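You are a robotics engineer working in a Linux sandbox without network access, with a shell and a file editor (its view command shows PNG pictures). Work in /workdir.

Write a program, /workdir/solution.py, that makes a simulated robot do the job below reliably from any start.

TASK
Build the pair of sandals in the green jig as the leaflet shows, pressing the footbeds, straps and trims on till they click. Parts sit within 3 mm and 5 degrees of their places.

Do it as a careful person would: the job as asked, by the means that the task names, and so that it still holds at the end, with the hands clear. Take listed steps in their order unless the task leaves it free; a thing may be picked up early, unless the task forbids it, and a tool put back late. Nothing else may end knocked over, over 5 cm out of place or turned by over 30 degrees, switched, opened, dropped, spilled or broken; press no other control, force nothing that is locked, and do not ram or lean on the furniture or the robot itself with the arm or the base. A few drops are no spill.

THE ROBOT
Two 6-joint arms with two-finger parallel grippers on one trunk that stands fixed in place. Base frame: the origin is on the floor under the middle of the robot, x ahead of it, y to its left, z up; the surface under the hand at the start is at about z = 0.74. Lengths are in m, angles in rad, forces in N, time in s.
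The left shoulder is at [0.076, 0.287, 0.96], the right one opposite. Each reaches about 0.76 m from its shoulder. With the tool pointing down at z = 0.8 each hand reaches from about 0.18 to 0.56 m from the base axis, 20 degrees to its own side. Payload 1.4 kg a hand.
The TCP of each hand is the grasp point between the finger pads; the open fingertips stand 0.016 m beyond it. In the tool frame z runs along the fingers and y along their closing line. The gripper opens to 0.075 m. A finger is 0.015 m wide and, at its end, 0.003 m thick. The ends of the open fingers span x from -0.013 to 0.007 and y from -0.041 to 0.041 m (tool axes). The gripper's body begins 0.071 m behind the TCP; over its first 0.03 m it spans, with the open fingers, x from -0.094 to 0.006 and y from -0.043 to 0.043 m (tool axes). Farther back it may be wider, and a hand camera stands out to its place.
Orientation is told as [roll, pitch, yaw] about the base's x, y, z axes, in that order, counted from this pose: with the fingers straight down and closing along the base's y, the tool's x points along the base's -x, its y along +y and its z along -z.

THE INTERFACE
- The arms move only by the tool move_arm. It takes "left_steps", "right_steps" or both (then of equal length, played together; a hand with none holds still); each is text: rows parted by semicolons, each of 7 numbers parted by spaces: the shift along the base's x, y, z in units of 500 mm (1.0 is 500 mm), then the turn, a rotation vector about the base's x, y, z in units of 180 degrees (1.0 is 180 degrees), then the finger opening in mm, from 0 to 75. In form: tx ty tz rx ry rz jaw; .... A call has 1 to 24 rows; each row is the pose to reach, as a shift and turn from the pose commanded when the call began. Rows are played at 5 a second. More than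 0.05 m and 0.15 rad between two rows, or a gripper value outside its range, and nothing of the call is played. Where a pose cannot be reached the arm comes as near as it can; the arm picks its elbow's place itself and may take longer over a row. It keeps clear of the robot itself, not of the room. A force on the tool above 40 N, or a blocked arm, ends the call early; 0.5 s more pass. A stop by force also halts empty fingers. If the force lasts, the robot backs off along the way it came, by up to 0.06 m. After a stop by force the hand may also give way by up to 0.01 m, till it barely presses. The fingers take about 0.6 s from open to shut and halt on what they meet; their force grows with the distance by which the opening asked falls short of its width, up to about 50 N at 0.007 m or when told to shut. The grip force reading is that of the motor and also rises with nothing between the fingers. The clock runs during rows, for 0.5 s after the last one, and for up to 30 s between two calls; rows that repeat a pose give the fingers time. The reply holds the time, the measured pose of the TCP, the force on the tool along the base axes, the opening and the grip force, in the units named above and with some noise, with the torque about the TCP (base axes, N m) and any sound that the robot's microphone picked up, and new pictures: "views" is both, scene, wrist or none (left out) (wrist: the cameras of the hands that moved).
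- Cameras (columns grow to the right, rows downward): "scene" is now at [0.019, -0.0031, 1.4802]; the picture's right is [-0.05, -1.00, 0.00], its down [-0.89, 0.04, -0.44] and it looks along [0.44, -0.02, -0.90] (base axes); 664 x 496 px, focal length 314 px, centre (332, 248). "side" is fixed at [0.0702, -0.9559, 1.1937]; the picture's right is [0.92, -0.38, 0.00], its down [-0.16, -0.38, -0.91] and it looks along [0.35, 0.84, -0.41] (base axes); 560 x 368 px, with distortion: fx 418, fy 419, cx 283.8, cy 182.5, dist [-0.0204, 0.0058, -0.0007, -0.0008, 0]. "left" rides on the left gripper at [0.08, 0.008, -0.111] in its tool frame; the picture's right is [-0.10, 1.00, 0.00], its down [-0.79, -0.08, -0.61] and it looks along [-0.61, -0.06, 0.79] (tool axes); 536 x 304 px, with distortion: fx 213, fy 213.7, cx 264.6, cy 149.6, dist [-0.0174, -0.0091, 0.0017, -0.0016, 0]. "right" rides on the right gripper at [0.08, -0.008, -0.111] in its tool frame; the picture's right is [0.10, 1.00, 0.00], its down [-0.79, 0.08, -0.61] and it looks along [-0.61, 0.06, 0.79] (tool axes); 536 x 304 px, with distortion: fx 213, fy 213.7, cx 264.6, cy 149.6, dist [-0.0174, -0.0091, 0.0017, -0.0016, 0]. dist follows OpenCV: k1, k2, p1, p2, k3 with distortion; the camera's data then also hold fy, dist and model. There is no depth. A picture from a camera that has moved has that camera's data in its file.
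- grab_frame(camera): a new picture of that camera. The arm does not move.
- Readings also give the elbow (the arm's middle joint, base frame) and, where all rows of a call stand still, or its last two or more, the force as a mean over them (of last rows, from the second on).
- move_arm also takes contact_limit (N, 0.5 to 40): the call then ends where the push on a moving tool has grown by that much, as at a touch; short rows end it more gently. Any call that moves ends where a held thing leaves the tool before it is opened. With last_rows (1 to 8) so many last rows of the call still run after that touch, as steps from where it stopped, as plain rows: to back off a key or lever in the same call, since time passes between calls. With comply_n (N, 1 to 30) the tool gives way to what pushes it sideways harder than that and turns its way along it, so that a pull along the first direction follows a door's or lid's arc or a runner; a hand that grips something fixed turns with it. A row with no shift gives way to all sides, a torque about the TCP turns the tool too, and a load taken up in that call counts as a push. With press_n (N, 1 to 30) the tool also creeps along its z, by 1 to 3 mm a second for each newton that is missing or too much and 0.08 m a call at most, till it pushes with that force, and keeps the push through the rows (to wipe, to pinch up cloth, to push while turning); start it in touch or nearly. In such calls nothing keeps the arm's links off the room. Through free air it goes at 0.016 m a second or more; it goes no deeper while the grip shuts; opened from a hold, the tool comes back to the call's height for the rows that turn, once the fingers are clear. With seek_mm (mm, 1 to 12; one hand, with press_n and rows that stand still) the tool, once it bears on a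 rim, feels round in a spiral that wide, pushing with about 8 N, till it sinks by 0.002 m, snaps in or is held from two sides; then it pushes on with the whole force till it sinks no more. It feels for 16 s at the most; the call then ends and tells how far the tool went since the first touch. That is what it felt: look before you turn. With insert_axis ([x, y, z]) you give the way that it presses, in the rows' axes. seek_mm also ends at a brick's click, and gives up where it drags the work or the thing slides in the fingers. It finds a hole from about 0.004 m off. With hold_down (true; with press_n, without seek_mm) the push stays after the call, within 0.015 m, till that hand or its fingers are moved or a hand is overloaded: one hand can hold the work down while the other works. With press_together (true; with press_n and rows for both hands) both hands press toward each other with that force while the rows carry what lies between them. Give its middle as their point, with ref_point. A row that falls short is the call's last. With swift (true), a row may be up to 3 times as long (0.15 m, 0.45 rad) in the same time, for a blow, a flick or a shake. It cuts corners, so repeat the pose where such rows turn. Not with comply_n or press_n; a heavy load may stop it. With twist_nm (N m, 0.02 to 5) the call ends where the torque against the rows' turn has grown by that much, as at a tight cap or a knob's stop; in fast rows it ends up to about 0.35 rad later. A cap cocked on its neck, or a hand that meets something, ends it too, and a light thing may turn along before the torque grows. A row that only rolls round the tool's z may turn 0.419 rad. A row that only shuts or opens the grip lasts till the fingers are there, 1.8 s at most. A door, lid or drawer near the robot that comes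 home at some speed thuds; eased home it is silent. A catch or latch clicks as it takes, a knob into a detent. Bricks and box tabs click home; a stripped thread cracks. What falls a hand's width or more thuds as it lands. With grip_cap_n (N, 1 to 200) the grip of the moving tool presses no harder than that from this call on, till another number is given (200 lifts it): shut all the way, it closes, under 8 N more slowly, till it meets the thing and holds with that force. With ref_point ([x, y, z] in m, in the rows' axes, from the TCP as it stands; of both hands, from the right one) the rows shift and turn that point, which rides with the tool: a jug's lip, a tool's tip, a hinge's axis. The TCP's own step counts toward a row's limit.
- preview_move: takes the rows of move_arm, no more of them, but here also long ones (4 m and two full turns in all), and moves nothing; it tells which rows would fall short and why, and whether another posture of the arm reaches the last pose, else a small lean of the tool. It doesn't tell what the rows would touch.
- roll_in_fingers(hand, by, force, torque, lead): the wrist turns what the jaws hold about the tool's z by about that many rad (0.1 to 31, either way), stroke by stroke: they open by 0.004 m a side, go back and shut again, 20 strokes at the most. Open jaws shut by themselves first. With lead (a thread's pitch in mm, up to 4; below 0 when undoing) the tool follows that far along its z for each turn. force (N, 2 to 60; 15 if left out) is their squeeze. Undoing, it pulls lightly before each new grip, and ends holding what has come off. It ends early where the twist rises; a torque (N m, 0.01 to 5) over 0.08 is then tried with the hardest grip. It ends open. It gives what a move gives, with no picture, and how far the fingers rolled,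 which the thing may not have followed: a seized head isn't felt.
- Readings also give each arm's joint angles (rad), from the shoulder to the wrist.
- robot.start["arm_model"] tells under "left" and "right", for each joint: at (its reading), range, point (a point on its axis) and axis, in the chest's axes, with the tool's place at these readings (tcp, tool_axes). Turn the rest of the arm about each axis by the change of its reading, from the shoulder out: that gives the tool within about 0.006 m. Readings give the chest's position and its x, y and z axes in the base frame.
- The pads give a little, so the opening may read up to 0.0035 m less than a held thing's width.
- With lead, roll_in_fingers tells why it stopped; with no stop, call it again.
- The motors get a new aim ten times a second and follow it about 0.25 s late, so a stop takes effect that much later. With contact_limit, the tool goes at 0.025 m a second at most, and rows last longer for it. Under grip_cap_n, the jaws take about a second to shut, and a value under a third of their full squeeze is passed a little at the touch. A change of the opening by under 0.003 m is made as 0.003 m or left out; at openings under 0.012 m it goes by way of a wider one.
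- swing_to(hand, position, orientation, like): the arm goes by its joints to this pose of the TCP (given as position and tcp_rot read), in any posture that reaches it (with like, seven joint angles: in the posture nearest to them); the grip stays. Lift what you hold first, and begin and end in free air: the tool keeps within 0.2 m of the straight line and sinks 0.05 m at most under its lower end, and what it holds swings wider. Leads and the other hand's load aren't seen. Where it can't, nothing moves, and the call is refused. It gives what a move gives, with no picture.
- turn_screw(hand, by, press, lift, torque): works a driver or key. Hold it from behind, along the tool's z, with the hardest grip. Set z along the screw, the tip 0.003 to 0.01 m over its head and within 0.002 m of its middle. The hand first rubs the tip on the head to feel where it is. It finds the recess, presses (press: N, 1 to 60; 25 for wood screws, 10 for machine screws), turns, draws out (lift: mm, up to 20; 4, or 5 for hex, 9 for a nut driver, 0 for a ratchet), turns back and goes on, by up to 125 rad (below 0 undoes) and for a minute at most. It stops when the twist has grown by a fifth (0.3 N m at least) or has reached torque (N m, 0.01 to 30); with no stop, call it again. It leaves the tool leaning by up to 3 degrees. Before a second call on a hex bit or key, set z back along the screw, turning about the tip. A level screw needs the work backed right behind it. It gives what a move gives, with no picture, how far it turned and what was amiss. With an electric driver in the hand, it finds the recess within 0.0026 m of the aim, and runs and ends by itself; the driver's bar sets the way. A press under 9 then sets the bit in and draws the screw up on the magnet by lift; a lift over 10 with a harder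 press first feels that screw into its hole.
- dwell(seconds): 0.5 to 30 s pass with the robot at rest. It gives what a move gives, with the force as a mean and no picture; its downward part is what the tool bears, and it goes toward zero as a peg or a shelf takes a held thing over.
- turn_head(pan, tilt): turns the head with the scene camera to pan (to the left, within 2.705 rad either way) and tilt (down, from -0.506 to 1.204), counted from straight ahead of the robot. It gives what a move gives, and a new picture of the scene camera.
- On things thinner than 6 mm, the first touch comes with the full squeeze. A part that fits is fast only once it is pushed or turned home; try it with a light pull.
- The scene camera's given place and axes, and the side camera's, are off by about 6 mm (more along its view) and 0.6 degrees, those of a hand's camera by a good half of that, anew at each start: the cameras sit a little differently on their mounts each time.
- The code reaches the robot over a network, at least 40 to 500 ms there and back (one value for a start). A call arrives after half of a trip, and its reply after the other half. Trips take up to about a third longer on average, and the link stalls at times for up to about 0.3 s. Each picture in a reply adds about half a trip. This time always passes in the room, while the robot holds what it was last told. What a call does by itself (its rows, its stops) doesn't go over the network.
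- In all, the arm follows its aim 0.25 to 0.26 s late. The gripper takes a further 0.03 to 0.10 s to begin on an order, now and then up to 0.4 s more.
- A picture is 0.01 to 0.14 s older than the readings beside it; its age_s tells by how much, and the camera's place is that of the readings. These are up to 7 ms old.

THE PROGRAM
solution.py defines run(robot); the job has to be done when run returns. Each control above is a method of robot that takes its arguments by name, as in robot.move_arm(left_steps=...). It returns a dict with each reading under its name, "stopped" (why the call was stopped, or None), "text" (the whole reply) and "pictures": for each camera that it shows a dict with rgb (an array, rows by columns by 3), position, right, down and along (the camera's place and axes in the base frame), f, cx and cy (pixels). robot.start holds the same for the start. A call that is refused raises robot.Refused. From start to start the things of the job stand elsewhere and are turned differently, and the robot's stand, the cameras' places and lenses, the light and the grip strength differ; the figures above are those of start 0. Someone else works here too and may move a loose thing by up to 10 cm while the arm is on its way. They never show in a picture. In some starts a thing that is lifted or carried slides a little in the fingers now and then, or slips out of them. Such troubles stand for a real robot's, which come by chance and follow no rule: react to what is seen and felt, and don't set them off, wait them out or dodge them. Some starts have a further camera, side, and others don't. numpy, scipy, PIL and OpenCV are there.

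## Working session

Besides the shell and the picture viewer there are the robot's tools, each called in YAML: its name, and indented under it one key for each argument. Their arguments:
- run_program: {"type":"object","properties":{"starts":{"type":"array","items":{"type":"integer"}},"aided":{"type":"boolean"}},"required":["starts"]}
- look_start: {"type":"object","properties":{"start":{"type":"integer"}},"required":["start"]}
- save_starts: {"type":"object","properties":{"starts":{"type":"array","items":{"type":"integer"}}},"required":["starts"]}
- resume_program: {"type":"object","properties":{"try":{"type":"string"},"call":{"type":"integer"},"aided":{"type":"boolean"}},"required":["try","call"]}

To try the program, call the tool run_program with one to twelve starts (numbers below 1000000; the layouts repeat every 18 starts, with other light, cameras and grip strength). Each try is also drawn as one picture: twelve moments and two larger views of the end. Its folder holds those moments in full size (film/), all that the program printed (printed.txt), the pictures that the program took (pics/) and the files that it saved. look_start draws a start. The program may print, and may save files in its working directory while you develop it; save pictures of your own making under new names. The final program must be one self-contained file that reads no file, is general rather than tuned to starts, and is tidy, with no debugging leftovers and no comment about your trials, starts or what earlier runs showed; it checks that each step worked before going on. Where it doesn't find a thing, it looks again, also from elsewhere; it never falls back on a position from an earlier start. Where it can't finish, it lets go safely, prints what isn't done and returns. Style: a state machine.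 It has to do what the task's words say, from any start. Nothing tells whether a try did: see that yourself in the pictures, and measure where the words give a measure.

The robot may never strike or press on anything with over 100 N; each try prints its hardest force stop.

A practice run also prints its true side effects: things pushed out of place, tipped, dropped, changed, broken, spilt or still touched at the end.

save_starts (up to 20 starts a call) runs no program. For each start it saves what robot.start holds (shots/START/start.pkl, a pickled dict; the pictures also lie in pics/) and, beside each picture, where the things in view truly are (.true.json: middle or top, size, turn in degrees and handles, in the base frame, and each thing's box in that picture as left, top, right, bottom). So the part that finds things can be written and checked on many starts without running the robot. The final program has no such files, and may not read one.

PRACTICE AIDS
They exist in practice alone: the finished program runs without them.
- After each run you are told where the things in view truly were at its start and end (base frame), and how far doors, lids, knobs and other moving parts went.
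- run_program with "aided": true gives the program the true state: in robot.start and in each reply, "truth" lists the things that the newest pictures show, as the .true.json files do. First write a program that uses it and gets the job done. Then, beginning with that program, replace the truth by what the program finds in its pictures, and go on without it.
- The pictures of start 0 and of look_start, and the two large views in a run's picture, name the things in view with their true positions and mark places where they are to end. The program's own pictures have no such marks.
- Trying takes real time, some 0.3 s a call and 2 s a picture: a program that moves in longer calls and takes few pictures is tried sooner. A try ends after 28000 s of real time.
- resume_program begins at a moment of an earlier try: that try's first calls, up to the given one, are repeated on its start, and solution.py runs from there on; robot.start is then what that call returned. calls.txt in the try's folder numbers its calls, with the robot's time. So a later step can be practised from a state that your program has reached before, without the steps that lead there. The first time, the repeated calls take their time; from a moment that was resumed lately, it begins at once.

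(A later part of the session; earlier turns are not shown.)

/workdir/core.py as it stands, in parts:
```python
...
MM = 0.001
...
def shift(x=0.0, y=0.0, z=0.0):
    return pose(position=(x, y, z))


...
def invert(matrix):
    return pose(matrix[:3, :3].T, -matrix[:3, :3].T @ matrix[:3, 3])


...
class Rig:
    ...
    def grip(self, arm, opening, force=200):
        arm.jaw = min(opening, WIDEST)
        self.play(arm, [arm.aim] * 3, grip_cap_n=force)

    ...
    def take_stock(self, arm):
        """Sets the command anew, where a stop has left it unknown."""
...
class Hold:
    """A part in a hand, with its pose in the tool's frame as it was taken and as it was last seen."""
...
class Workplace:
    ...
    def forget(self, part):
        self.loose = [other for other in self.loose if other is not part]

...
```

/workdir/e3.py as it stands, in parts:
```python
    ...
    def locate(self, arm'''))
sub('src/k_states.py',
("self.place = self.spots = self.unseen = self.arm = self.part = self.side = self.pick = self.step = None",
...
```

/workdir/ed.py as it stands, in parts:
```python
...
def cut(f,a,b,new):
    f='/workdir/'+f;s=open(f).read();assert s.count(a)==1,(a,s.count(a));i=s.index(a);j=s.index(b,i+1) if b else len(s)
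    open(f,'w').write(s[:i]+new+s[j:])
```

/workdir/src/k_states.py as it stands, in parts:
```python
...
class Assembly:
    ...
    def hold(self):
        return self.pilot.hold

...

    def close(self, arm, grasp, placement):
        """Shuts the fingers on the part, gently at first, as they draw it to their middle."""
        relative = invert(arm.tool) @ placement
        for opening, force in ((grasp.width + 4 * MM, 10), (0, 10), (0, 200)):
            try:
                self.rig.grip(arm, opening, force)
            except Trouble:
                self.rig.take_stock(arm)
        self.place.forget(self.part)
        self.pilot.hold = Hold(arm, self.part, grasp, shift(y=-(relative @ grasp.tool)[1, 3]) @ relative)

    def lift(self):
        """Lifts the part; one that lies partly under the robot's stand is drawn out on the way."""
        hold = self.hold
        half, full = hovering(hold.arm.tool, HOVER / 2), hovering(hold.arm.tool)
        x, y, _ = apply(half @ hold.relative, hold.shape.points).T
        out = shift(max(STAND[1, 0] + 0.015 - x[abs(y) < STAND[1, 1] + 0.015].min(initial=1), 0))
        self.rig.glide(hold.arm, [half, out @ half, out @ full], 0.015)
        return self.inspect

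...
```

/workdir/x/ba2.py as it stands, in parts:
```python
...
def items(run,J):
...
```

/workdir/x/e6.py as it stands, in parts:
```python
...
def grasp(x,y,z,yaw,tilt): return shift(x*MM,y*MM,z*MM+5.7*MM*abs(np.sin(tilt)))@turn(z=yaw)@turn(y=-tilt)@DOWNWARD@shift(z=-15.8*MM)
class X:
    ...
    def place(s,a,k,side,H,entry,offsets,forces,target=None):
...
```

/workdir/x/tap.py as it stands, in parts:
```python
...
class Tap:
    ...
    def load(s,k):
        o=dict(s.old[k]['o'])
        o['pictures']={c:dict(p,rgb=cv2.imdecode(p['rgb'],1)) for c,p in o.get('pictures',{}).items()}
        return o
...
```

run_program:
  starts: [111,116,119,124]
  aided: true

```text
start 111: the program ran to its end; ended at 1132 s after 687 calls; force stops 1, the hardest at 40 N; side effects: none; picture: runs/033_start111/film.png
truly, at the start (base frame, m): left outsole middle [0.447, 0.193, 0.757], turned -79.0 degrees; left cork platform middle [0.468, -0.3, 0.75], turned -90.0 degrees; right outsole middle [0.457, -0.181, 0.757], turned -88.0 degrees; right cork platform middle [0.52, 0.337, 0.75], turned -86.0 degrees; left footbed middle [0.567, 0.485, 0.745], turned -76.0 degrees; toe strap middle [0.269, 0.359, 0.752], turned -57.0 degrees; leather flower middle [0.353, 0.355, 0.745], turned 125.0 degrees; instep strap middle [0.295, 0.244, 0.769], turned -90.0 degrees; dress buckle middle [0.251, 0.257, 0.744], turned 88.0 degrees; ankle strap middle [0.262, 0.515, 0.751], turned -52.0 degrees; dome stud middle [0.278, 0.043, 0.746], turned -61.0 degrees; right footbed middle [0.567, -0.418, 0.745], turned -97.0 degrees; toe strap middle [0.269, -0.173, 0.752], turned -64.0 degrees; leather flower middle [0.313, -0.363, 0.745], turned 131.0 degrees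; instep strap middle [0.375, -0.522, 0.753], turned 178.0 degrees; dress buckle middle [0.267, 0.148, 0.744], turned -23.0 degrees
truly, at the end (base frame, m): left outsole middle [0.45, 0.079, 0.765], turned -90.0 degrees; left cork platform middle [0.45, 0.078, 0.767], turned -90.0 degrees; right outsole middle [0.451, -0.039, 0.765], turned -90.0 degrees; right cork platform middle [0.451, -0.039, 0.767], turned -90.0 degrees; left footbed middle [0.45, 0.079, 0.783], turned -90.0 degrees; toe strap middle [0.522, 0.079, 0.801], turned -90.0 degrees; leather flower middle [0.522, 0.079, 0.823], turned 151.0 degrees; instep strap middle [0.476, 0.078, 0.809], turned -89.0 degrees; dress buckle middle [0.476, 0.078, 0.838], turned -90.0 degrees; ankle strap middle [0.398, 0.078, 0.818], turned -90.0 degrees; dome stud middle [0.398, 0.078, 0.858], turned -1.0 degrees; right footbed middle [0.451, -0.039, 0.783], turned -90.0 degrees; toe strap middle [0.522, -0.039, 0.801], turned -90.0 degrees; leather flower middle [0.522, -0.039, 0.823], turned 90.0 degrees; instep strap middle [0.477, -0.038, 0.809], turned 90.0 degrees; dress buckle middle [0.477, -0.038, 0.838], turned -90.0 degrees
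Both sandals are built.

start 116: the program ran to its end; ended at 1229 s after 709 calls; force stops 0; side effects: none; picture: runs/033_start116/film.png
truly, at the start (base frame, m): left outsole middle [0.462, 0.218, 0.757], turned -86.0 degrees; left cork platform middle [0.487, -0.336, 0.75], turned -109.0 degrees; right outsole middle [0.468, -0.185, 0.757], turned -90.0 degrees; right cork platform middle [0.468, 0.342, 0.75], turned -96.0 degrees; left footbed middle [0.549, 0.525, 0.745], turned -112.0 degrees; toe strap middle [0.288, 0.362, 0.752], turned -76.0 degrees; leather flower middle [0.279, 0.457, 0.745], turned 106.0 degrees; instep strap middle [0.302, 0.196, 0.769], turned -88.0 degrees; dress buckle middle [0.236, 0.276, 0.744], turned -55.0 degrees; ankle strap middle [0.35, 0.546, 0.751], turned -132.0 degrees; dome stud middle [0.28, 0.14, 0.746], turned 86.0 degrees; right footbed middle [0.446, -0.501, 0.745], turned -89.0 degrees; toe strap middle [0.296, -0.258, 0.752], turned -103.0 degrees; leather flower middle [0.317, -0.339, 0.745], turned 47.0 degrees; instep strap middle [0.276, -0.479, 0.753], turned 2.0 degrees; dress buckle middle [0.26, 0.069, 0.744], turned 165.0 degrees
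truly, at the end (base frame, m): left outsole middle [0.449, 0.078, 0.765], turned -90.0 degrees; left cork platform middle [0.449, 0.078, 0.767], turned -90.0 degrees; right outsole middle [0.449, -0.039, 0.765], turned -91.0 degrees; right cork platform middle [0.45, -0.039, 0.767], turned -91.0 degrees; left footbed middle [0.449, 0.078, 0.783], turned -89.0 degrees; toe strap middle [0.521, 0.079, 0.801], turned -90.0 degrees; leather flower middle [0.521, 0.079, 0.823], turned 90.0 degrees; instep strap middle [0.475, 0.077, 0.809], turned -89.0 degrees; dress buckle middle [0.475, 0.078, 0.838], turned 91.0 degrees; ankle strap middle [0.397, 0.077, 0.818], turned -90.0 degrees; dome stud middle [0.397, 0.077, 0.858], turned -18.0 degrees; right footbed middle [0.449, -0.039, 0.783], turned -91.0 degrees; toe strap middle [0.521, -0.039, 0.801], turned -90.0 degrees; leather flower middle [0.521, -0.039, 0.823], turned 29.0 degrees; instep strap middle [0.475, -0.039, 0.809], turned -91.0 degrees; dress buckle middle [0.475, -0.039, 0.838], turned 89.0 degrees
Both sandals are built.

start 119: the program ran to its end; ended at 1483 s after 856 calls; force stops 0; side effects: none; picture: runs/033_start119/film.png
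truly, at the start (base frame, m): left outsole middle [0.568, 0.175, 0.757], turned -90.0 degrees; left cork platform middle [0.55, -0.335, 0.75], turned -93.0 degrees; right outsole middle [0.551, -0.216, 0.757], turned -89.0 degrees; right cork platform middle [0.607, 0.286, 0.75], turned 93.0 degrees; left footbed middle [0.627, 0.485, 0.745], turned -155.0 degrees; toe strap middle [0.36, 0.439, 0.752], turned 168.0 degrees; leather flower middle [0.401, 0.08, 0.745], turned -70.0 degrees; instep strap middle [0.347, 0.219, 0.753], turned -87.0 degrees; dress buckle middle [0.41, 0.184, 0.744], turned -143.0 degrees; ankle strap middle [0.461, 0.419, 0.751], turned -57.0 degrees; dome stud middle [0.341, -0.144, 0.746], turned 134.0 degrees; right footbed middle [0.614, -0.498, 0.745], turned -94.0 degrees; toe strap middle [0.393, -0.24, 0.752], turned -87.0 degrees; leather flower middle [0.35, -0.046, 0.745], turned 105.0 degrees; instep strap middle [0.371, -0.365, 0.753], turned 18.0 degrees; dress buckle middle [0.343, 0.007, 0.744], turned 8.0 degrees
truly, at the end (base frame, m): left outsole middle [0.549, 0.027, 0.765], turned -90.0 degrees; left cork platform middle [0.549, 0.028, 0.767], turned -90.0 degrees; right outsole middle [0.549, -0.09, 0.765], turned -90.0 degrees; right cork platform middle [0.549, -0.09, 0.767], turned -90.0 degrees; left footbed middle [0.549, 0.027, 0.783], turned -90.0 degrees; toe strap middle [0.621, 0.027, 0.801], turned -91.0 degrees; leather flower middle [0.621, 0.027, 0.823], turned -91.0 degrees; instep strap middle [0.575, 0.026, 0.809], turned -90.0 degrees; dress buckle middle [0.575, 0.027, 0.838], turned -90.0 degrees; ankle strap middle [0.497, 0.027, 0.818], turned 90.0 degrees; dome stud middle [0.497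, 0.027, 0.858], turned 132.0 degrees; right footbed middle [0.549, -0.09, 0.783], turned -91.0 degrees; toe strap middle [0.62, -0.09, 0.801], turned -90.0 degrees; leather flower middle [0.62, -0.09, 0.823], turned 29.0 degrees; instep strap middle [0.575, -0.09, 0.809], turned -91.0 degrees; dress buckle middle [0.575, -0.089, 0.838], turned -90.0 degrees
Setback: the right hand has missed the ankle
Both sandals are built.

start 124: the program ran to its end; ended at 1627 s after 894 calls; force stops 1, the hardest at 40 N; side effects: none; picture: runs/033_start124/film.png
truly, at the start (base frame, m): left outsole middle [0.418, 0.175, 0.757], turned -90.0 degrees; left cork platform middle [0.418, -0.35, 0.75], turned -90.0 degrees; right outsole middle [0.442, -0.238, 0.757], turned -94.0 degrees; right cork platform middle [0.432, 0.286, 0.75], turned -92.0 degrees; left footbed middle [0.466, 0.481, 0.745], turned 154.0 degrees; toe strap middle [0.226, 0.262, 0.752], turned -62.0 degrees; leather flower middle [0.249, 0.149, 0.745], turned 157.0 degrees; instep strap middle [0.333, 0.488, 0.753], turned -86.0 degrees; dress buckle middle [0.203, -0.129, 0.744], turned 11.0 degrees; ankle strap middle [0.247, 0.367, 0.751], turned 73.0 degrees; dome stud middle [0.236, 0.09, 0.746], turned 109.0 degrees; right footbed middle [0.444, -0.455, 0.745], turned -91.0 degrees; toe strap middle [0.246, -0.214, 0.752], turned 18.0 degrees; leather flower middle [0.289, -0.465, 0.745], turned 176.0 degrees; instep strap middle [0.292, -0.569, 0.753], turned 89.0 degrees; dress buckle middle [0.199, -0.017, 0.744], turned 80.0 degrees
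truly, at the end (base frame, m): left outsole middle [0.399, 0.028, 0.765], turned -90.0 degrees; left cork platform middle [0.4, 0.027, 0.767], turned -90.0 degrees; right outsole middle [0.399, -0.088, 0.765], turned -90.0 degrees; right cork platform middle [0.399, -0.088, 0.767], turned -90.0 degrees; left footbed middle [0.399, 0.028, 0.783], turned -90.0 degrees; toe strap middle [0.471, 0.027, 0.801], turned 90.0 degrees; leather flower middle [0.471, 0.027, 0.823], turned -150.0 degrees; instep strap middle [0.425, 0.028, 0.809], turned 90.0 degrees; dress buckle middle [0.425, 0.027, 0.838], turned -90.0 degrees; ankle strap middle [0.347, 0.027, 0.818], turned -90.0 degrees; dome stud middle [0.347, -0.087, 0.858], turned -14.0 degrees; right footbed middle [0.399, -0.088, 0.783], turned -90.0 degrees; toe strap middle [0.471, -0.088, 0.801], turned -90.0 degrees; leather flower middle [0.471, -0.088, 0.823], turned -89.0 degrees; instep strap middle [0.425, -0.088, 0.809], turned -89.0 degrees; dress buckle middle [0.425, -0.088, 0.838], turned 90.0 degrees
Setback: the right arm was stopped: stopped in row 8 (right hand): the held thing left the tool; the commanded pose is now the measured one
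Setback: the cork is not held as it should be
Setback: the right hand has missed the toe
Setback: the right hand has missed the ankle
Setback: the right hand has missed the ankle
Setback: there is no way to go on with the buckle
Both sandals are built.
```

```bash
cd /workdir && grep -v "    fit" runs/033_start124/trace.txt | grep -B8 -A8 '!!' | cut -c1-190 | head -170
```

```text
 140  296s verify [-1.1  0.9 -0.4 -6.7 -1.2  0.4] cpu 0
 140  296s search missing  cpu 0
 140  296s choose cork side 1 arm -1 at [ 416.5 -365.7  750. ] tilt 0 rss 185 cpu 0
 144  308s approach  cpu 1
 147  312s     lower [-1.7 -0.4  0.4 -0.1  0.9  0.7]
 150  318s take  cpu 0
 151  320s lift  cpu 0
 152  320s inspect fit w=56.2 cpu 0
 153  323s !! bring the right arm was stopped: stopped in row 8 (right hand): the held thing left the tool; the commanded pose is now the measured one
 153  323s bring  cpu 0
 155  326s recover  cpu 0
 157  330s !! inspect the cork is not held as it should be
 157  330s inspect  cpu 0
 157  330s recover  cpu 0
 159  333s search missing  cpu 2
 159  333s search missing  cpu 0
 159  333s choose cork side 1 arm -1 at [ 459.3 -245.5  750. ] tilt 20 rss 185 cpu 0
 161  338s approach  cpu 1
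 164  343s     lower [ 0.1 -0.1 -0.5 -0.9  1.7  0.6]
 167  348s take  cpu 0
--
 334  657s     bear_down 1 snaps 1 [ 0.6  0.7  0.6  0.  -4.5 -1.5] f [-2.1 -1.5  0.2]
 334  657s press snaps 1 cpu 0
 336  660s release  cpu 0
 337  660s verify [-0.1  0.1 -0.1 -0.6 11.2 -0.3] cpu 0
 337  660s search missing ankle cpu 0
 337  660s choose toe side -1 arm -1 at [ 247.  -216.8  752. ] tilt 0 rss 277 cpu 1
 339  665s approach  cpu 1
 342  669s     lower [-1.  -0.7 -1.4 -2.1  3.7  0.9]
 347  678s !! take the right hand has missed the toe
 347  678s take  cpu 0
 347  678s recover  cpu 0
 349  681s search missing ankle cpu 3
 351  688s search missing ankle cpu 2
 353  696s search missing ankle cpu 3
 355  701s search missing ankle cpu 3
 357  708s search missing ankle cpu 2
 359  714s search missing ankle cpu 3
--
 575 1108s     bear_down 1 snaps 1 [ 0.   0.5  0.9 -0.5 -0.6 -1.8] f [3.2 2.8 0.3]
 575 1108s press snaps 1 cpu 0
 577 1111s release  cpu 0
 578 1111s verify [-0.1  0.2  0.1 10.9 10.6 -6.2] cpu 0
 578 1111s search missing  cpu 0
 578 1111s choose ankle side -1 arm -1 at [ 227.2 -382.5  751.1] tilt 15 rss 286 cpu 1
 580 1118s approach  cpu 0
 585 1124s     lower [-1.2  0.4 -1.4  5.1  1.3 -0.3]
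 590 1132s !! take the right hand has missed the ankle
 590 1132s take  cpu 0
 590 1132s recover  cpu 0
 592 1137s search missing  cpu 3
 592 1137s search missing  cpu 0
 592 1137s choose ankle side -1 arm -1 at [ 223.3 -381.7  751.1] tilt 0 rss 294 cpu 1
 594 1144s approach  cpu 0
 597 1148s     lower [-0.6  0.2  0.2  2.9  2.5 -0.6]
 602 1156s !! take the right hand has missed the ankle
 602 1156s take  cpu 0
 602 1156s recover  cpu 0
 604 1160s search missing  cpu 3
 604 1160s search missing  cpu 0
 604 1160s choose ankle side -1 arm -1 at [ 221.4 -375.4  751.1] tilt 15 rss 294 cpu 1
 606 1166s approach  cpu 0
 609 1170s     lower [-0.4  1.4  0.8  3.1  4.2  1.1]
 612 1175s take  cpu 0
--
 719 1342s release  cpu 0
 720 1342s verify [ -0.3   0.    0.9  -9.3 -11.2   2.8] cpu 0
 720 1342s search missing  cpu 0
 720 1342s choose buckle side -1 arm 1 at [ 208.9 -137.   744.2] tilt 0 rss 320 cpu 1
 724 1357s approach  cpu 0
 727 1361s     lower [ 0.   1.  -0.4  4.8  1.4  4.1]
 731 1366s take_trim  cpu 0
 732 1368s lift  cpu 0
 737 1379s !! inspect there is no way to go on with the buckle
 737 1379s inspect  cpu 2
 737 1379s recover  cpu 0
 740 1387s search missing  cpu 1
 740 1387s search missing  cpu 0
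 740 1387s choose buckle side 1 arm 1 at [291.3 113.4 744.2] tilt 10 rss 320 cpu 0
 743 1395s approach  cpu 0
 746 1399s     lower [ 0.8  0.6 -0.3  4.6 -0.5 -5.4]
 750 1404s take_trim  cpu 0
```

```bash
cd /workdir && cat > x/stops.py <<'E'
import pickle,sys,glob
for a in sys.argv[1:]:
  for f in sorted(glob.glob('/workdir/runs/%s*/log.pkl'%a)):
    log=pickle.load(open(f,'rb'))
    for i,e in enumerate(log):
        if e['o'].get('stopped'): print(f.split('/')[3],i,e['o']['stopped'],{k:v for k,v in e['a'].items() if 'steps' not in k}, e['o']['left_contact_force'],e['o']['right_contact_force'])
E
python3 x/stops.py 033; grep -v "    fit" runs/033_start119/trace.txt | grep -B8 -A8 '!!' | cut -c1-190 | head -70
```

```text
033_start111 264 stopped in row 1 (left hand): the force on the tool passed its limit at 40 N (the readings are from after the stop); the commanded pose is now the measured one {'grip_cap_n': 10} [0.7, -2.0, 0.5] [0.6, 0.5, -0.1]
033_start116 444 stopped in row 3 (left hand): the held thing left the tool; the commanded pose is now the measured one {'grip_cap_n': 10} [-0.5, 0.6, 1.0] [0.4, 0.0, 0.3]
033_start124 153 stopped in row 8 (right hand): the held thing left the tool; the commanded pose is now the measured one {} [-1.0, -0.7, 0.0] [0.4, -0.7, -0.3]
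033_start124 627 stopped in row 1 (right hand): the force on the tool passed its limit at 40 N (the readings are from after the stop); the commanded pose is now the measured one {'grip_cap_n': 10} [-0.1, -0.6, -0.4] [0.6, 0.3, 0.0]
 525  964s     bear_down 1 snaps 1 [ 0.1  0.  -0.5  4.4 -2.6 -2. ] f [-2.1 -2.3 -0.1]
 525  964s press snaps 1 cpu 0
 527  968s release  cpu 0
 528  968s verify [-0.5 -0.4  0.3  1.9 -3.2  2.4] cpu 0
 528  968s search missing  cpu 0
 528  968s choose ankle side -1 arm -1 at [ 388.2 -480.6  751. ] tilt 0 rss 373 cpu 1
 530  974s approach  cpu 0
 535  980s     lower [ 0.6  0.9 -0.8  2.5  1.8 -2.1]
 540  988s !! take the right hand has missed the ankle
 540  988s take  cpu 0
 540  988s recover  cpu 0
 542  992s search missing  cpu 3
 542  992s search missing  cpu 0
 542  992s choose ankle side -1 arm -1 at [ 396.6 -480.6  751.1] tilt 15 rss 373 cpu 1
 544  998s approach  cpu 0
 548 1003s     lower [-1.3  0.8 -2.1  4.8  4.4 -3.9]
 551 1008s take  cpu 0
```

```bash
cd /workdir && cat x/lg.py; cat > x/gw.py <<'E'
import pickle,sys,numpy as np
log=pickle.load(open('/workdir/runs/%s/log.pkl'%sys.argv[1].replace('_','_start'),'rb'))
for r in sys.argv[2:]:
    a,b=map(int,r.split('-'))
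    for i in range(a,b+1):
        e=log[i];o=e['o'];h='left' if 'left_steps' in e['a'] or e['a'].get('camera')=='left' or e['a'].get('hand')=='left' else 'right'
        rows=e['a'].get(h+'_steps','').split(';')
        print(i,e['n'],h,len(rows),rows[-1].split()[-1:] ,e['a'].get('grip_cap_n'),o.get(h+'_position'),'w',o.get(h+'_grip_width'),'ff',o.get(h+'_finger_force'),o.get(h+'_contact_force'),o.get('stopped'))
    print()
E
python3 x/gw.py 033_124 340-347 582-590 595-602 607-613 624-631; python3 x/gw.py 033_119 532-540 546-552;python3 x/gw.py 033_111 260-268; python3 x/gw.py 033_116 440-448
```

```text
import pickle,sys,numpy as np
np.set_printoptions(precision=1,suppress=True,linewidth=200)
L=pickle.load(open('/workdir/runs/%s/log.pkl'%sys.argv[1],'rb'))
for k in range(int(sys.argv[2]),min(int(sys.argv[3])+1,len(L))):
    e=L[k];o=e['o'];a=e['a']
    h='left' if 'left_steps' in a or a.get('hand')=='left' or a.get('camera')=='left' else 'right'
    rows=a.get(h+'_steps','')
    x={k:v for k,v in a.items() if not k.endswith('_steps')}
    if h+'_position' in o:
        print(k,'%.1f'%o['clock'],e['n'],h,rows.count(';')+1 if rows else '',x if e['n']!='swing_to' else '',np.array(o[h+'_position'])*1000,'w %.1f g %.0f'%(o[h+'_grip_width']*1000,o[h+'_finger_force']),'f',np.array(o[h+'_contact_force']),o.get('stopped') or '',[l for l in o['text'].split('\n') if 'heard' in l] or '')
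    else: print(k,e['n'],x)
340 move_arm right 2 ['17.000000'] None [0.253, -0.227, 0.7879] w 0.0172 ff 0.0 [0.3, -0.5, 0.8] None
341 grab_frame right 1 [] None None w None ff None None None
342 move_arm right 4 ['17.000000'] None [0.2507, -0.2277, 0.7689] w 0.0172 ff 0.1 [-0.4, 0.1, 1.5] None
343 move_arm right 3 ['6.600000'] 10 [0.2506, -0.228, 0.7684] w 0.0074 ff 3.9 [1.0, 0.1, 1.6] None
344 move_arm right 3 ['0.000000'] 10 [0.2505, -0.228, 0.7685] w 0.0062 ff 37.9 [-1.6, 0.3, 0.6] None
345 move_arm right 3 ['0.000000'] 200 [0.2505, -0.228, 0.7685] w 0.0062 ff 37.8 [0.6, -0.1, 0.2] None
346 move_arm right 3 ['17.000000'] 200 [0.2504, -0.2279, 0.7685] w 0.0175 ff 0.0 [-0.1, 0.7, -0.2] None
347 move_arm right 6 ['17.000000'] None [0.2509, -0.2298, 0.8176] w 0.0175 ff 0.0 [0.0, -0.2, -0.4] None

582 move_arm right 1 ['17.000000'] None [0.2602, -0.3886, 0.7855] w 0.0168 ff 0.0 [0.2, 0.4, 0.0] None
583 move_arm right 1 ['17.000000'] None [0.264, -0.3906, 0.7879] w 0.0168 ff 0.0 [-2.5, 1.5, 0.5] None
584 grab_frame right 1 [] None None w None ff None None None
585 move_arm right 4 ['17.000000'] None [0.2575, -0.394, 0.7674] w 0.0168 ff 0.1 [-2.2, 1.0, 0.7] None
586 move_arm right 3 ['6.600000'] 10 [0.2575, -0.3944, 0.7676] w 0.007 ff 8.0 [0.1, -0.5, 0.5] None
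587 move_arm right 3 ['0.000000'] 10 [0.2575, -0.3944, 0.7676] w 0.007 ff 7.9 [-0.9, -0.5, -0.4] None
588 move_arm right 3 ['0.000000'] 200 [0.2575, -0.3944, 0.7676] w 0.007 ff 7.7 [0.4, 0.6, 0.8] None
589 move_arm right 3 ['17.000000'] 200 [0.2571, -0.3941, 0.767] w 0.0172 ff 0.0 [-0.1, -0.1, 1.1] None
590 move_arm right 6 ['17.000000'] None [0.2662, -0.3827, 0.8168] w 0.0172 ff 0.0 [-0.8, -0.4, -1.1] None

595 move_arm right 2 ['17.000000'] None [0.2614, -0.394, 0.7863] w 0.0168 ff 0.2 [0.2, -1.3, 1.1] None
596 grab_frame right 1 [] None None w None ff None None None
597 move_arm right 4 ['17.000000'] None [0.2597, -0.3955, 0.7692] w 0.0168 ff 0.0 [-0.6, -0.2, 1.1] None
598 move_arm right 3 ['6.600000'] 10 [0.2583, -0.3954, 0.7678] w 0.0078 ff 8.4 [0.5, 0.5, -0.4] None
599 move_arm right 3 ['0.000000'] 10 [0.2583, -0.3954, 0.7678] w 0.0078 ff 8.7 [0.7, 0.5, 0.7] None
600 move_arm right 3 ['0.000000'] 200 [0.2583, -0.3955, 0.7678] w 0.0078 ff 9.0 [0.7, 0.1, 0.5] None
601 move_arm right 3 ['17.000000'] 200 [0.2584, -0.3954, 0.7677] w 0.0168 ff 0.1 [-0.1, 0.3, -0.5] None
602 move_arm right 6 ['17.000000'] None [0.2585, -0.3969, 0.8182] w 0.0168 ff 0.2 [0.0, 0.1, 0.4] None

607 move_arm right 2 ['17.000000'] None [0.2532, -0.3954, 0.7866] w 0.0172 ff 0.0 [0.6, -1.0, 0.4] None
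608 grab_frame right 1 [] None None w None ff None None None
609 move_arm right 4 ['17.000000'] None [0.253, -0.3937, 0.7696] w 0.0172 ff 0.0 [-0.2, -1.0, 1.1] None
610 move_arm right 3 ['6.600000'] 10 [0.2538, -0.3946, 0.7692] w 0.0062 ff 0.2 [-0.4, -0.3, 0.6] None
611 move_arm right 3 ['0.000000'] 10 [0.2532, -0.3946, 0.7691] w 0.0031 ff 11.2 [0.3, -0.2, 2.0] None
612 move_arm right 3 ['0.000000'] 200 [0.2532, -0.3944, 0.7691] w 0.0023 ff 49.6 [0.4, 0.5, 2.3] None
613 move_arm right 6 ['0.000000'] None [0.256, -0.3936, 0.8192] w 0.0023 ff 49.8 [0.3, -0.4, -1.8] None

624 move_arm right 2 ['17.000000'] None [0.4602, -0.3607, 0.7864] w 0.0175 ff 0.0 [0.4, -0.2, 0.6] None
625 grab_frame right 1 [] None None w None ff None None None
626 move_arm right 4 ['17.000000'] None [0.46, -0.3604, 0.7686] w 0.0175 ff 0.0 [-0.1, -0.1, 0.1] None
627 move_arm right 3 ['6.600000'] 10 [0.4626, -0.3614, 0.7698] w 0.0062 ff 0.1 [0.6, 0.3, 0.0] stopped in row 1 (right hand): the force on the tool passed its limit at 40 N (the readings are from after the stop); the commanded pose is now the measured one
628 swing_to right 1 [] None [0.4622, -0.3621, 0.7696] w 0.0062 ff 0.1 [-2.6, 0.3, 0.0] None
629 move_arm right 3 ['0.000000'] 10 [0.4635, -0.3622, 0.77] w 0.0027 ff 11.9 [0.1, -0.9, -0.3] None
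630 move_arm right 3 ['0.000000'] 200 [0.4635, -0.362, 0.7701] w 0.0023 ff 49.7 [0.5, 0.2, 0.0] None
631 move_arm right 6 ['0.000000'] None [0.4646, -0.363, 0.8207] w 0.002 ff 49.8 [0.9, 0.3, -1.1] None

532 move_arm right 1 ['17.000000'] None [0.3854, -0.5091, 0.788] w 0.017 ff 0.3 [-0.1, -0.7, -2.1] None
533 grab_frame right 1 [] None None w None ff None None None
534 move_arm right 4 ['17.000000'] None [0.386, -0.5121, 0.7728] w 0.017 ff 0.1 [0.9, 0.3, 1.0] None
535 move_arm right 1 ['17.000000'] None [0.3852, -0.5108, 0.7697] w 0.017 ff 0.1 [-2.2, 0.4, 1.7] None
536 move_arm right 3 ['6.600000'] 10 [0.3837, -0.5117, 0.7686] w 0.0074 ff 7.8 [-0.4, -0.1, 1.9] None
537 move_arm right 3 ['0.000000'] 10 [0.3837, -0.5118, 0.7686] w 0.0074 ff 7.2 [1.0, 0.1, 0.5] None
538 move_arm right 3 ['0.000000'] 200 [0.3837, -0.5118, 0.7686] w 0.0074 ff 7.2 [-0.2, -0.9, 1.5] None
539 move_arm right 3 ['17.000000'] 200 [0.3834, -0.5114, 0.7687] w 0.0174 ff 0.0 [0.3, 0.4, -0.1] None
540 move_arm right 7 ['17.000000'] None [0.3862, -0.5116, 0.8198] w 0.0174 ff 0.2 [-1.1, 0.6, -1.2] None

546 grab_frame right 1 [] None None w None ff None None None
547 move_arm right 4 ['17.000000'] None [0.3825, -0.5068, 0.7725] w 0.0171 ff 0.0 [-1.9, 0.3, 0.6] None
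548 move_arm right 1 ['17.000000'] None [0.3821, -0.5081, 0.7711] w 0.0171 ff 0.1 [-1.1, 0.5, 0.1] None
549 move_arm right 3 ['6.600000'] 10 [0.383, -0.5099, 0.7715] w 0.0059 ff 0.1 [0.7, 0.2, -0.4] None
550 move_arm right 3 ['0.000000'] 10 [0.3837, -0.5096, 0.7721] w 0.0027 ff 13.8 [1.3, 0.5, 0.9] None
551 move_arm right 3 ['0.000000'] 200 [0.3839, -0.5094, 0.7721] w 0.0024 ff 58.8 [0.7, -0.4, 1.0] None
552 move_arm right 6 ['0.000000'] None [0.3836, -0.5079, 0.8207] w 0.0024 ff 58.8 [2.0, -0.7, -1.6] None

260 move_arm left 2 ['17.000000'] None [0.2555, -0.1786, 0.7963] w 0.0166 ff 0.1 [2.2, -3.3, -0.4] None
261 grab_frame left 1 [] None None w None ff None None None
262 move_arm left 4 ['17.000000'] None [0.2558, -0.1786, 0.7789] w 0.0166 ff 0.0 [-0.3, 0.5, 0.8] None
263 move_arm left 1 ['17.000000'] None [0.2563, -0.1773, 0.7739] w 0.0166 ff 0.0 [-3.0, 6.1, 0.2] None
264 move_arm left 3 ['6.600000'] 10 [0.2557, -0.1813, 0.7772] w 0.0053 ff 0.1 [0.7, -2.0, 0.5] stopped in row 1 (left hand): the force on the tool passed its limit at 40 N (the readings are from after the stop); the commanded pose is now the measured one
265 swing_to left 1 [] None [0.2551, -0.1817, 0.7779] w 0.0053 ff 0.1 [-1.6, 7.3, 0.8] None
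266 move_arm left 3 ['0.000000'] 10 [0.256, -0.1824, 0.7788] w 0.0025 ff 13.5 [0.3, -1.5, 1.0] None
267 move_arm left 3 ['0.000000'] 200 [0.2561, -0.1824, 0.7788] w 0.0021 ff 56.7 [0.3, -0.6, 0.5] None
268 move_arm left 6 ['0.000000'] None [0.2572, -0.1794, 0.8259] w 0.0021 ff 57.0 [-2.9, 5.9, -0.4] None

440 move_arm left 1 ['17.000000'] None [0.4215, 0.2306, 0.7836] w 0.0171 ff 0.0 [1.5, -0.9, -2.0] None
441 move_arm left 1 ['17.000000'] None [0.4222, 0.2303, 0.785] w 0.0171 ff 0.0 [-0.8, -1.2, -1.3] None
442 grab_frame left 1 [] None None w None ff None None None
443 move_arm left 4 ['17.000000'] None [0.4241, 0.2313, 0.7671] w 0.0171 ff 0.0 [0.0, -0.5, -0.1] None
444 move_arm left 3 ['6.600000'] 10 [0.4253, 0.2308, 0.768] w 0.0063 ff 0.0 [-0.5, 0.6, 1.0] stopped in row 3 (left hand): the held thing left the tool; the commanded pose is now the measured one
445 swing_to left 1 [] None [0.4263, 0.2321, 0.7686] w 0.0063 ff 0.0 [2.8, -1.2, -1.0] None
446 move_arm left 3 ['0.000000'] 10 [0.4259, 0.231, 0.768] w 0.0024 ff 31.8 [0.2, 0.3, -0.5] None
447 move_arm left 3 ['0.000000'] 200 [0.4259, 0.231, 0.768] w 0.0024 ff 31.8 [-0.1, -0.2, 0.3] None
448 move_arm left 5 ['0.000000'] None [0.4259, 0.2315, 0.8172] w 0.0024 ff 31.0 [-3.4, 0.4, -0.9] None
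```

```bash
cd /workdir && cat > x/cl.py <<'E'
import pickle,sys,glob
for a in sys.argv[1:]:
  for f in sorted(glob.glob('/workdir/runs/%s*/log.pkl'%a)):
    log=pickle.load(open(f,'rb'));out=[]
    for i,e in enumerate(log):
        if e['a'].get('grip_cap_n')==10 and log[i-1]['a'].get('grip_cap_n')!=10 and log[i-1]['n']!='swing_to':
            h='left' if 'left_steps' in e['a'] else 'right';j=float(e['a'][h+'_steps'].split()[-1])
            seq=[x for x in log[i:i+5] if x['a'].get('grip_cap_n')][:3]
            w=[x['o'][h+'_grip_width']*1000 for x in seq];ff=[x['o'][h+'_finger_force'] for x in seq]
            bad=ff[-1]<25 or any(x['o']['stopped'] for x in seq) or (j<7 and w[-1]>4)
            if bad: out.append('   %d j%.0f %s %s %s'%(i,j,['%.1f'%v for v in w],['%.0f'%v for v in ff],[ (x['o']['stopped'] or '')[30:60] for x in seq]))
            out.append(None if j>7 else 0)
    print(f.split('/')[3],'closes',sum(o is None or o==0 for o in out),'walls',sum(o==0 for o in out));print(*[o for o in out if o],sep='\n')
E
python3 x/cl.py 031 032 033 | grep -v '^$'
```

```text
031_start0 closes 29 walls 5
   49 j12 ['12.6', '7.1', '7.1'] ['0', '24', '24'] ['', '', '']
   194 j60 ['59.8', '0.0', '0.0'] ['0', '0', '0'] ['', '', '']
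   224 j60 ['59.5', '0.0', '0.0'] ['0', '0', '0'] ['', '', '']
   518 j7 ['6.8', '5.4', '5.1'] ['0', '12', '50'] ['', '', '']
031_start1 closes 25 walls 5
   554 j7 ['6.2', '5.0', '4.2'] ['6', '13', '56'] ['', '', '']
031_start10 closes 28 walls 6
   579 j7 ['6.1', '5.3', '4.8'] ['0', '13', '56'] ['', '', '']
031_start12 closes 29 walls 6
   162 j12 ['10.5', '7.7', '7.7'] ['0', '13', '13'] ['', '', '']
   514 j7 ['7.1', '4.7', '4.3'] ['0', '11', '51'] ['', '', '']
   563 j7 ['10.9', '2.8', '2.5'] ['4', '11', '51'] [' the held thing left the tool;', '', '']
031_start2 closes 25 walls 4
031_start4 closes 30 walls 7
   60 j12 ['10.6', '7.6', '7.6'] ['0', '13', '14'] ['', '', '']
   342 j7 ['6.9', '6.9', '6.9'] ['8', '8', '8'] ['', '', '']
031_start5 closes 27 walls 5
   499 j7 ['7.0', '5.6', '5.2'] ['0', '12', '52'] ['', '', '']
031_start6 closes 25 walls 5
   407 j7 ['6.6', '4.5', '4.2'] ['0', '12', '53'] ['', '', '']
   506 j7 ['6.0', '5.3', '5.0'] ['1', '12', '52'] ['', '', '']
032_start111 closes 2 walls 0
032_start115 closes 28 walls 5
   514 j7 ['6.2', '5.3', '4.8'] ['0', '14', '60'] ['', '', '']
   560 j7 ['7.2', '5.6', '5.1'] ['0', '14', '60'] ['', '', '']
032_start116 closes 9 walls 2
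   52 j12 ['10.5', '7.3', '7.3'] ['0', '14', '13'] ['', '', '']
032_start117 closes 29 walls 5
   106 j12 ['10.7', '7.5', '7.5'] ['0', '10', '10'] ['', '', '']
   467 j7 ['7.3', '5.7', '5.3'] ['0', '11', '51'] ['', '', '']
032_start118 closes 30 walls 6
   559 j7 ['6.7', '4.8', '4.4'] ['0', '12', '56'] ['', '', '']
032_start119 closes 0 walls 0
032_start120 closes 30 walls 6
   416 j7 ['6.3', '4.4', '4.1'] ['0', '12', '51'] ['', '', '']
   459 j7 ['7.0', '4.4', '4.1'] ['0', '12', '51'] ['', '', '']
032_start121 closes 24 walls 3
032_start122 closes 30 walls 7
   62 j12 ['12.9', '7.5', '7.5'] ['0', '23', '23'] ['', '', '']
   584 j7 ['5.7', '4.5', '4.2'] ['2', '13', '56'] ['', '', '']
032_start123 closes 26 walls 6
   50 j12 ['10.6', '7.4', '7.4'] ['0', '13', '14'] ['', '', '']
   300 j7 ['7.4', '6.7', '6.7'] ['4', '46', '45'] ['', '', '']
   517 j7 ['6.7', '5.5', '5.0'] ['0', '13', '58'] ['', '', '']
032_start124 closes 2 walls 0
   50 j12 ['10.5', '7.4', '7.4'] ['0', '13', '13'] ['', '', '']
032_start125 closes 26 walls 5
   46 j12 ['13.0', '7.4', '7.4'] ['0', '18', '19'] ['', '', '']
033_start111 closes 23 walls 3
   264 j7 ['5.3', '2.5', '2.1'] ['0', '14', '57'] ['the force on the tool passed i', '', '']
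033_start116 closes 23 walls 4
   107 j12 ['10.9', '7.3', '7.3'] ['0', '12', '12'] ['', '', '']
   444 j7 ['6.3', '2.4', '2.4'] ['0', '32', '32'] ['the held thing left the tool; ', '', '']
033_start119 closes 29 walls 5
   82 j12 ['13.1', '7.5', '7.5'] ['0', '12', '13'] ['', '', '']
   536 j7 ['7.4', '7.4', '7.4'] ['8', '7', '7'] ['', '', '']
033_start124 closes 32 walls 10
   58 j12 ['10.5', '7.4', '7.4'] ['0', '13', '13'] ['', '', '']
   86 j12 ['10.5', '7.4', '7.4'] ['0', '13', '14'] ['', '', '']
   343 j7 ['7.4', '6.2', '6.2'] ['4', '38', '38'] ['', '', '']
   426 j7 ['7.0', '2.7', '2.7'] ['0', '25', '25'] ['', '', '']
   586 j7 ['7.0', '7.0', '7.0'] ['8', '8', '8'] ['', '', '']
   598 j7 ['7.8', '7.8', '7.8'] ['8', '9', '9'] ['', '', '']
   627 j7 ['6.2', '2.7', '2.3'] ['0', '12', '50'] [' the force on the tool passed ', '', '']
```

```bash
cd /workdir && cat > x/cl2.py <<'E'
import pickle,sys,glob
for a in sys.argv[1:]:
  for f in sorted(glob.glob('/workdir/runs/%s*/log.pkl'%a)):
    log=pickle.load(open(f,'rb'));out=[]
    for i,e in enumerate(log):
        if e['a'].get('grip_cap_n')==10 and log[i-1]['a'].get('grip_cap_n')!=10 and log[i-1]['n']!='swing_to':
            h='left' if 'left_steps' in e['a'] else 'right';j=float(e['a'][h+'_steps'].split()[-1])
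            seq=[x for x in log[i:i+5] if x['a'].get('grip_cap_n')][:3]
            w=[x['o'][h+'_grip_width']*1000 for x in seq];ff=[x['o'][h+'_finger_force'] for x in seq]
            slip=None
            for k in range(i+3,min(i+14,len(log))):
                if log[k]['a'].get('grip_cap_n'): break
                if 'left the tool' in (log[k]['o'].get('stopped') or ''): slip=k;break
            later=[x['o'][h+'_finger_force'] for x in log[i+3:i+7] if h+'_finger_force' in x['o']]
            if 11<j<12 or slip: print(f.split('/')[3],'%d %s j%.0f %s %s dt %s later %s'%(i,h,j,['%.1f'%v for v in w],['%.0f'%v for v in ff],['%.1f'%(b['o']['clock']-a['o']['clock']) for a,b in zip(seq,seq[1:])],later),'SLIP %d'%slip if slip else '')
E
python3 x/cl2.py 031 032 033
```

```text
031_start0 49 left j12 ['12.6', '7.1', '7.1'] ['0', '24', '24'] dt ['1.8', '1.4'] later [23.6, 23.5, 23.5] 
031_start0 76 right j12 ['13.3', '7.1', '7.1'] ['0', '30', '30'] dt ['1.7', '1.4'] later [30.0, 30.5, 30.4] 
031_start1 63 left j12 ['13.4', '7.3', '7.3'] ['0', '31', '32'] dt ['1.7', '1.3'] later [31.5, 32.3, 31.7] 
031_start1 98 right j12 ['10.4', '7.3', '7.3'] ['0', '45', '45'] dt ['2.0', '1.3'] later [46.1, 45.6, 45.6] 
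031_start10 69 left j12 ['12.0', '7.0', '7.0'] ['0', '34', '34'] dt ['1.5', '1.3'] later [33.7, 34.7, 35.1] 
031_start10 95 right j12 ['11.8', '7.0', '7.0'] ['0', '34', '33'] dt ['1.5', '1.3'] later [32.7, 33.0, 32.7] 
031_start12 135 right j12 ['11.5', '7.1', '7.1'] ['0', '32', '32'] dt ['1.4', '1.2'] later [32.0, 32.3, 32.3] 
031_start12 162 left j12 ['10.5', '7.7', '7.7'] ['0', '13', '13'] dt ['1.4', '1.2'] later [13.0, 12.8, 12.5] 
031_start2 43 left j12 ['13.2', '6.8', '6.8'] ['0', '43', '44'] dt ['1.9', '1.3'] later [43.2, 43.6, 44.0] 
031_start2 70 right j12 ['12.6', '7.4', '7.4'] ['0', '26', '26'] dt ['1.6', '1.3'] later [25.8, 26.0, 25.6] 
031_start4 60 left j12 ['10.6', '7.6', '7.6'] ['0', '13', '14'] dt ['1.6', '1.6'] later [13.6, 13.2, 13.6] 
031_start4 90 left j12 ['12.9', '7.3', '7.3'] ['0', '47', '46'] dt ['2.3', '1.4'] later [45.8, 46.0, 45.7] 
031_start4 108 left j12 ['13.2', '7.3', '7.3'] ['0', '36', '36'] dt ['1.8', '1.4'] later [35.7, 35.3, 36.0] 
031_start4 342 right j7 ['6.9', '6.9', '6.9'] ['8', '8', '8'] dt ['1.4', '1.3'] later [7.9, 39.7, 39.5] SLIP 347
031_start5 47 left j12 ['13.3', '7.0', '7.0'] ['0', '31', '31'] dt ['1.6', '1.2'] later [31.0, 31.3, 31.1] 
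031_start5 75 right j12 ['13.3', '7.0', '7.0'] ['0', '32', '33'] dt ['1.6', '1.2'] later [32.2, 32.4, 32.8] 
031_start6 63 left j12 ['13.2', '7.0', '7.0'] ['0', '33', '34'] dt ['1.6', '1.1'] later [33.6, 33.7, 33.7] 
031_start6 92 right j12 ['12.3', '7.2', '7.2'] ['0', '32', '31'] dt ['1.8', '1.2'] later [31.3, 31.3, 30.7] 
032_start111 52 left j12 ['13.3', '7.1', '7.1'] ['0', '34', '33'] dt ['1.7', '1.4'] later [33.6, 33.3, 32.7] 
032_start111 88 right j12 ['13.3', '7.1', '7.1'] ['0', '33', '32'] dt ['1.7', '1.4'] later [57.2, 43.9, 43.9] SLIP 93
032_start115 46 left j12 ['11.8', '7.0', '7.0'] ['0', '43', '43'] dt ['1.8', '1.4'] later [42.6, 42.2, 42.6] 
032_start115 74 right j12 ['12.3', '7.4', '7.4'] ['0', '28', '27'] dt ['1.6', '1.4'] later [27.4, 27.0, 27.6] 
032_start115 108 left j60 ['58.9', '57.0', '56.3'] ['0', '6', '58'] dt ['1.6', '1.4'] later [45.9, 46.1, 45.9, 0.1] SLIP 111
032_start116 52 left j12 ['10.5', '7.3', '7.3'] ['0', '14', '13'] dt ['1.5', '1.4'] later [13.3, 13.5, 13.6] 
032_start116 87 right j12 ['12.3', '7.0', '7.0'] ['0', '35', '35'] dt ['1.7', '1.4'] later [35.0, 35.1, 35.3] 
032_start116 243 left j7 ['5.6', '3.2', '2.8'] ['0', '13', '56'] dt ['2.0', '1.4'] later [56.0, 43.5, 42.9] SLIP 248
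032_start117 78 left j12 ['13.0', '7.0', '7.0'] ['0', '37', '36'] dt ['1.7', '1.2'] later [36.7, 36.7, 36.2] 
032_start117 106 right j12 ['10.7', '7.5', '7.5'] ['0', '10', '10'] dt ['1.5', '1.2'] later [10.7, 10.4, 10.5] 
032_start117 185 right j60 ['59.7', '56.3', '55.8'] ['0', '13', '48'] dt ['1.7', '1.3'] later [37.7, 37.4, 37.8, 0.0] SLIP 188
032_start118 66 right j12 ['12.6', '7.0', '7.0'] ['0', '28', '28'] dt ['1.7', '1.2'] later [27.7, 28.2, 27.8] 
032_start118 98 left j12 ['12.6', '7.0', '7.0'] ['0', '30', '30'] dt ['1.4', '1.2'] later [29.5, 30.4, 30.1] 
032_start118 176 left j60 ['58.8', '56.2', '55.9'] ['0', '8', '55'] dt ['1.4', '1.2'] later [54.3, 42.8, 43.2] SLIP 181
032_start118 494 left j7 ['6.7', '3.7', '3.0'] ['0', '13', '56'] dt ['1.5', '1.2'] later [56.0, 42.9, 43.3] SLIP 499
032_start120 100 right j12 ['11.5', '7.0', '7.0'] ['0', '40', '40'] dt ['1.5', '1.2'] later [40.1, 40.6, 39.9] 
032_start120 127 left j12 ['13.3', '7.0', '7.0'] ['0', '30', '30'] dt ['1.6', '1.3'] later [29.8, 30.2, 29.7] 
032_start121 48 left j12 ['13.1', '7.0', '7.0'] ['0', '49', '49'] dt ['2.2', '1.3'] later [48.7, 48.8, 48.6] 
032_start121 77 right j12 ['12.5', '7.0', '7.0'] ['0', '28', '28'] dt ['1.7', '1.3'] later [28.1, 28.8, 28.7] 
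032_start122 62 right j12 ['12.9', '7.5', '7.5'] ['0', '23', '23'] dt ['1.5', '1.3'] later [23.5, 23.3, 23.7] 
032_start122 112 left j12 ['12.3', '7.2', '7.2'] ['0', '34', '35'] dt ['1.6', '1.3'] later [34.0, 33.7, 34.9] 
032_start122 377 right j7 ['6.3', '3.6', '3.0'] ['0', '13', '56'] dt ['1.5', '1.2'] later [56.4, 43.1, 43.4] SLIP 382
032_start123 50 left j12 ['10.6', '7.4', '7.4'] ['0', '13', '14'] dt ['1.2', '1.2'] later [13.6, 13.6, 13.4] 
032_start123 76 right j12 ['12.5', '7.4', '7.4'] ['0', '30', '30'] dt ['1.4', '1.2'] later [57.8, 57.7, 58.0] 
032_start123 127 right j60 ['59.5', '56.4', '55.7'] ['0', '12', '55'] dt ['1.9', '1.2'] later [55.3, 44.2, 44.3] SLIP 132
032_start124 50 left j12 ['10.5', '7.4', '7.4'] ['0', '13', '13'] dt ['1.6', '1.4'] later [12.9, 34.2, 34.2] SLIP 55
032_start124 95 right j12 ['13.3', '7.0', '7.0'] ['0', '33', '32'] dt ['1.9', '1.3'] later [32.6, 32.4, 32.8] 
032_start125 46 left j12 ['13.0', '7.4', '7.4'] ['0', '18', '19'] dt ['1.5', '1.2'] later [18.6, 18.6, 18.9] 
032_start125 79 right j12 ['13.4', '7.2', '7.2'] ['0', '32', '33'] dt ['1.7', '1.2'] later [32.9, 33.1, 32.9] 
033_start111 50 left j12 ['13.3', '7.1', '7.1'] ['0', '34', '34'] dt ['1.8', '1.3'] later [33.9, 32.9, 33.5] 
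033_start111 79 right j12 ['13.3', '7.1', '7.1'] ['0', '33', '33'] dt ['1.7', '1.4'] later [32.5, 32.3, 32.8] 
033_start116 75 left j12 ['12.6', '7.0', '7.0'] ['0', '26', '27'] dt ['1.8', '1.4'] later [27.2, 26.3, 27.9] 
033_start116 107 right j12 ['10.9', '7.3', '7.3'] ['0', '12', '12'] dt ['1.6', '1.4'] later [12.2, 12.0, 12.0] 
033_start119 54 left j12 ['12.2', '7.4', '7.4'] ['0', '36', '37'] dt ['1.8', '1.3'] later [36.9, 36.9, 36.8] 
033_start119 82 right j12 ['13.1', '7.5', '7.5'] ['0', '12', '13'] dt ['1.6', '1.3'] later [12.5, 11.9, 12.0] 
033_start124 58 left j12 ['10.5', '7.4', '7.4'] ['0', '13', '13'] dt ['1.6', '1.4'] later [12.0, 12.2, 13.1] 
033_start124 86 right j12 ['10.5', '7.4', '7.4'] ['0', '13', '14'] dt ['1.5', '1.4'] later [13.3, 13.0, 13.5] 
033_start124 148 right j60 ['60.1', '59.3', '56.2'] ['0', '7', '50'] dt ['1.6', '1.3'] later [49.3, 38.2, 38.9] SLIP 153
```

```bash
cd /workdir && python3 - <<'E'
from ed import *
cut('src/k_states.py','    def close(self, arm, grasp, placement):','    def lift(self):','''    def close(self, arm, grasp, placement):
        """Shuts the fingers on the part, gently at first, as they draw it to their middle; once more if they stick."""
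        relative = invert(arm.tool) @ placement
        self.place.forget(self.part)
        self.pilot.hold = Hold(arm, self.part, grasp, shift(y=-(relative @ grasp.tool)[1, 3]) @ relative)
        for stages in (((grasp.width + 4 * MM, 10), (0, 10), (0, 200)), ((grasp.loosened, 200), (0, 200))):
            for opening, force in stages:
                try:
                    self.rig.grip(arm, opening, force)
                except Trouble:
                    self.rig.take_stock(arm)
            if self.hold.firm:
                break

''')
E
./mk.sh "DROPS=dict.fromkeys(KINDS,.22)"
```

```text
(no output)
```

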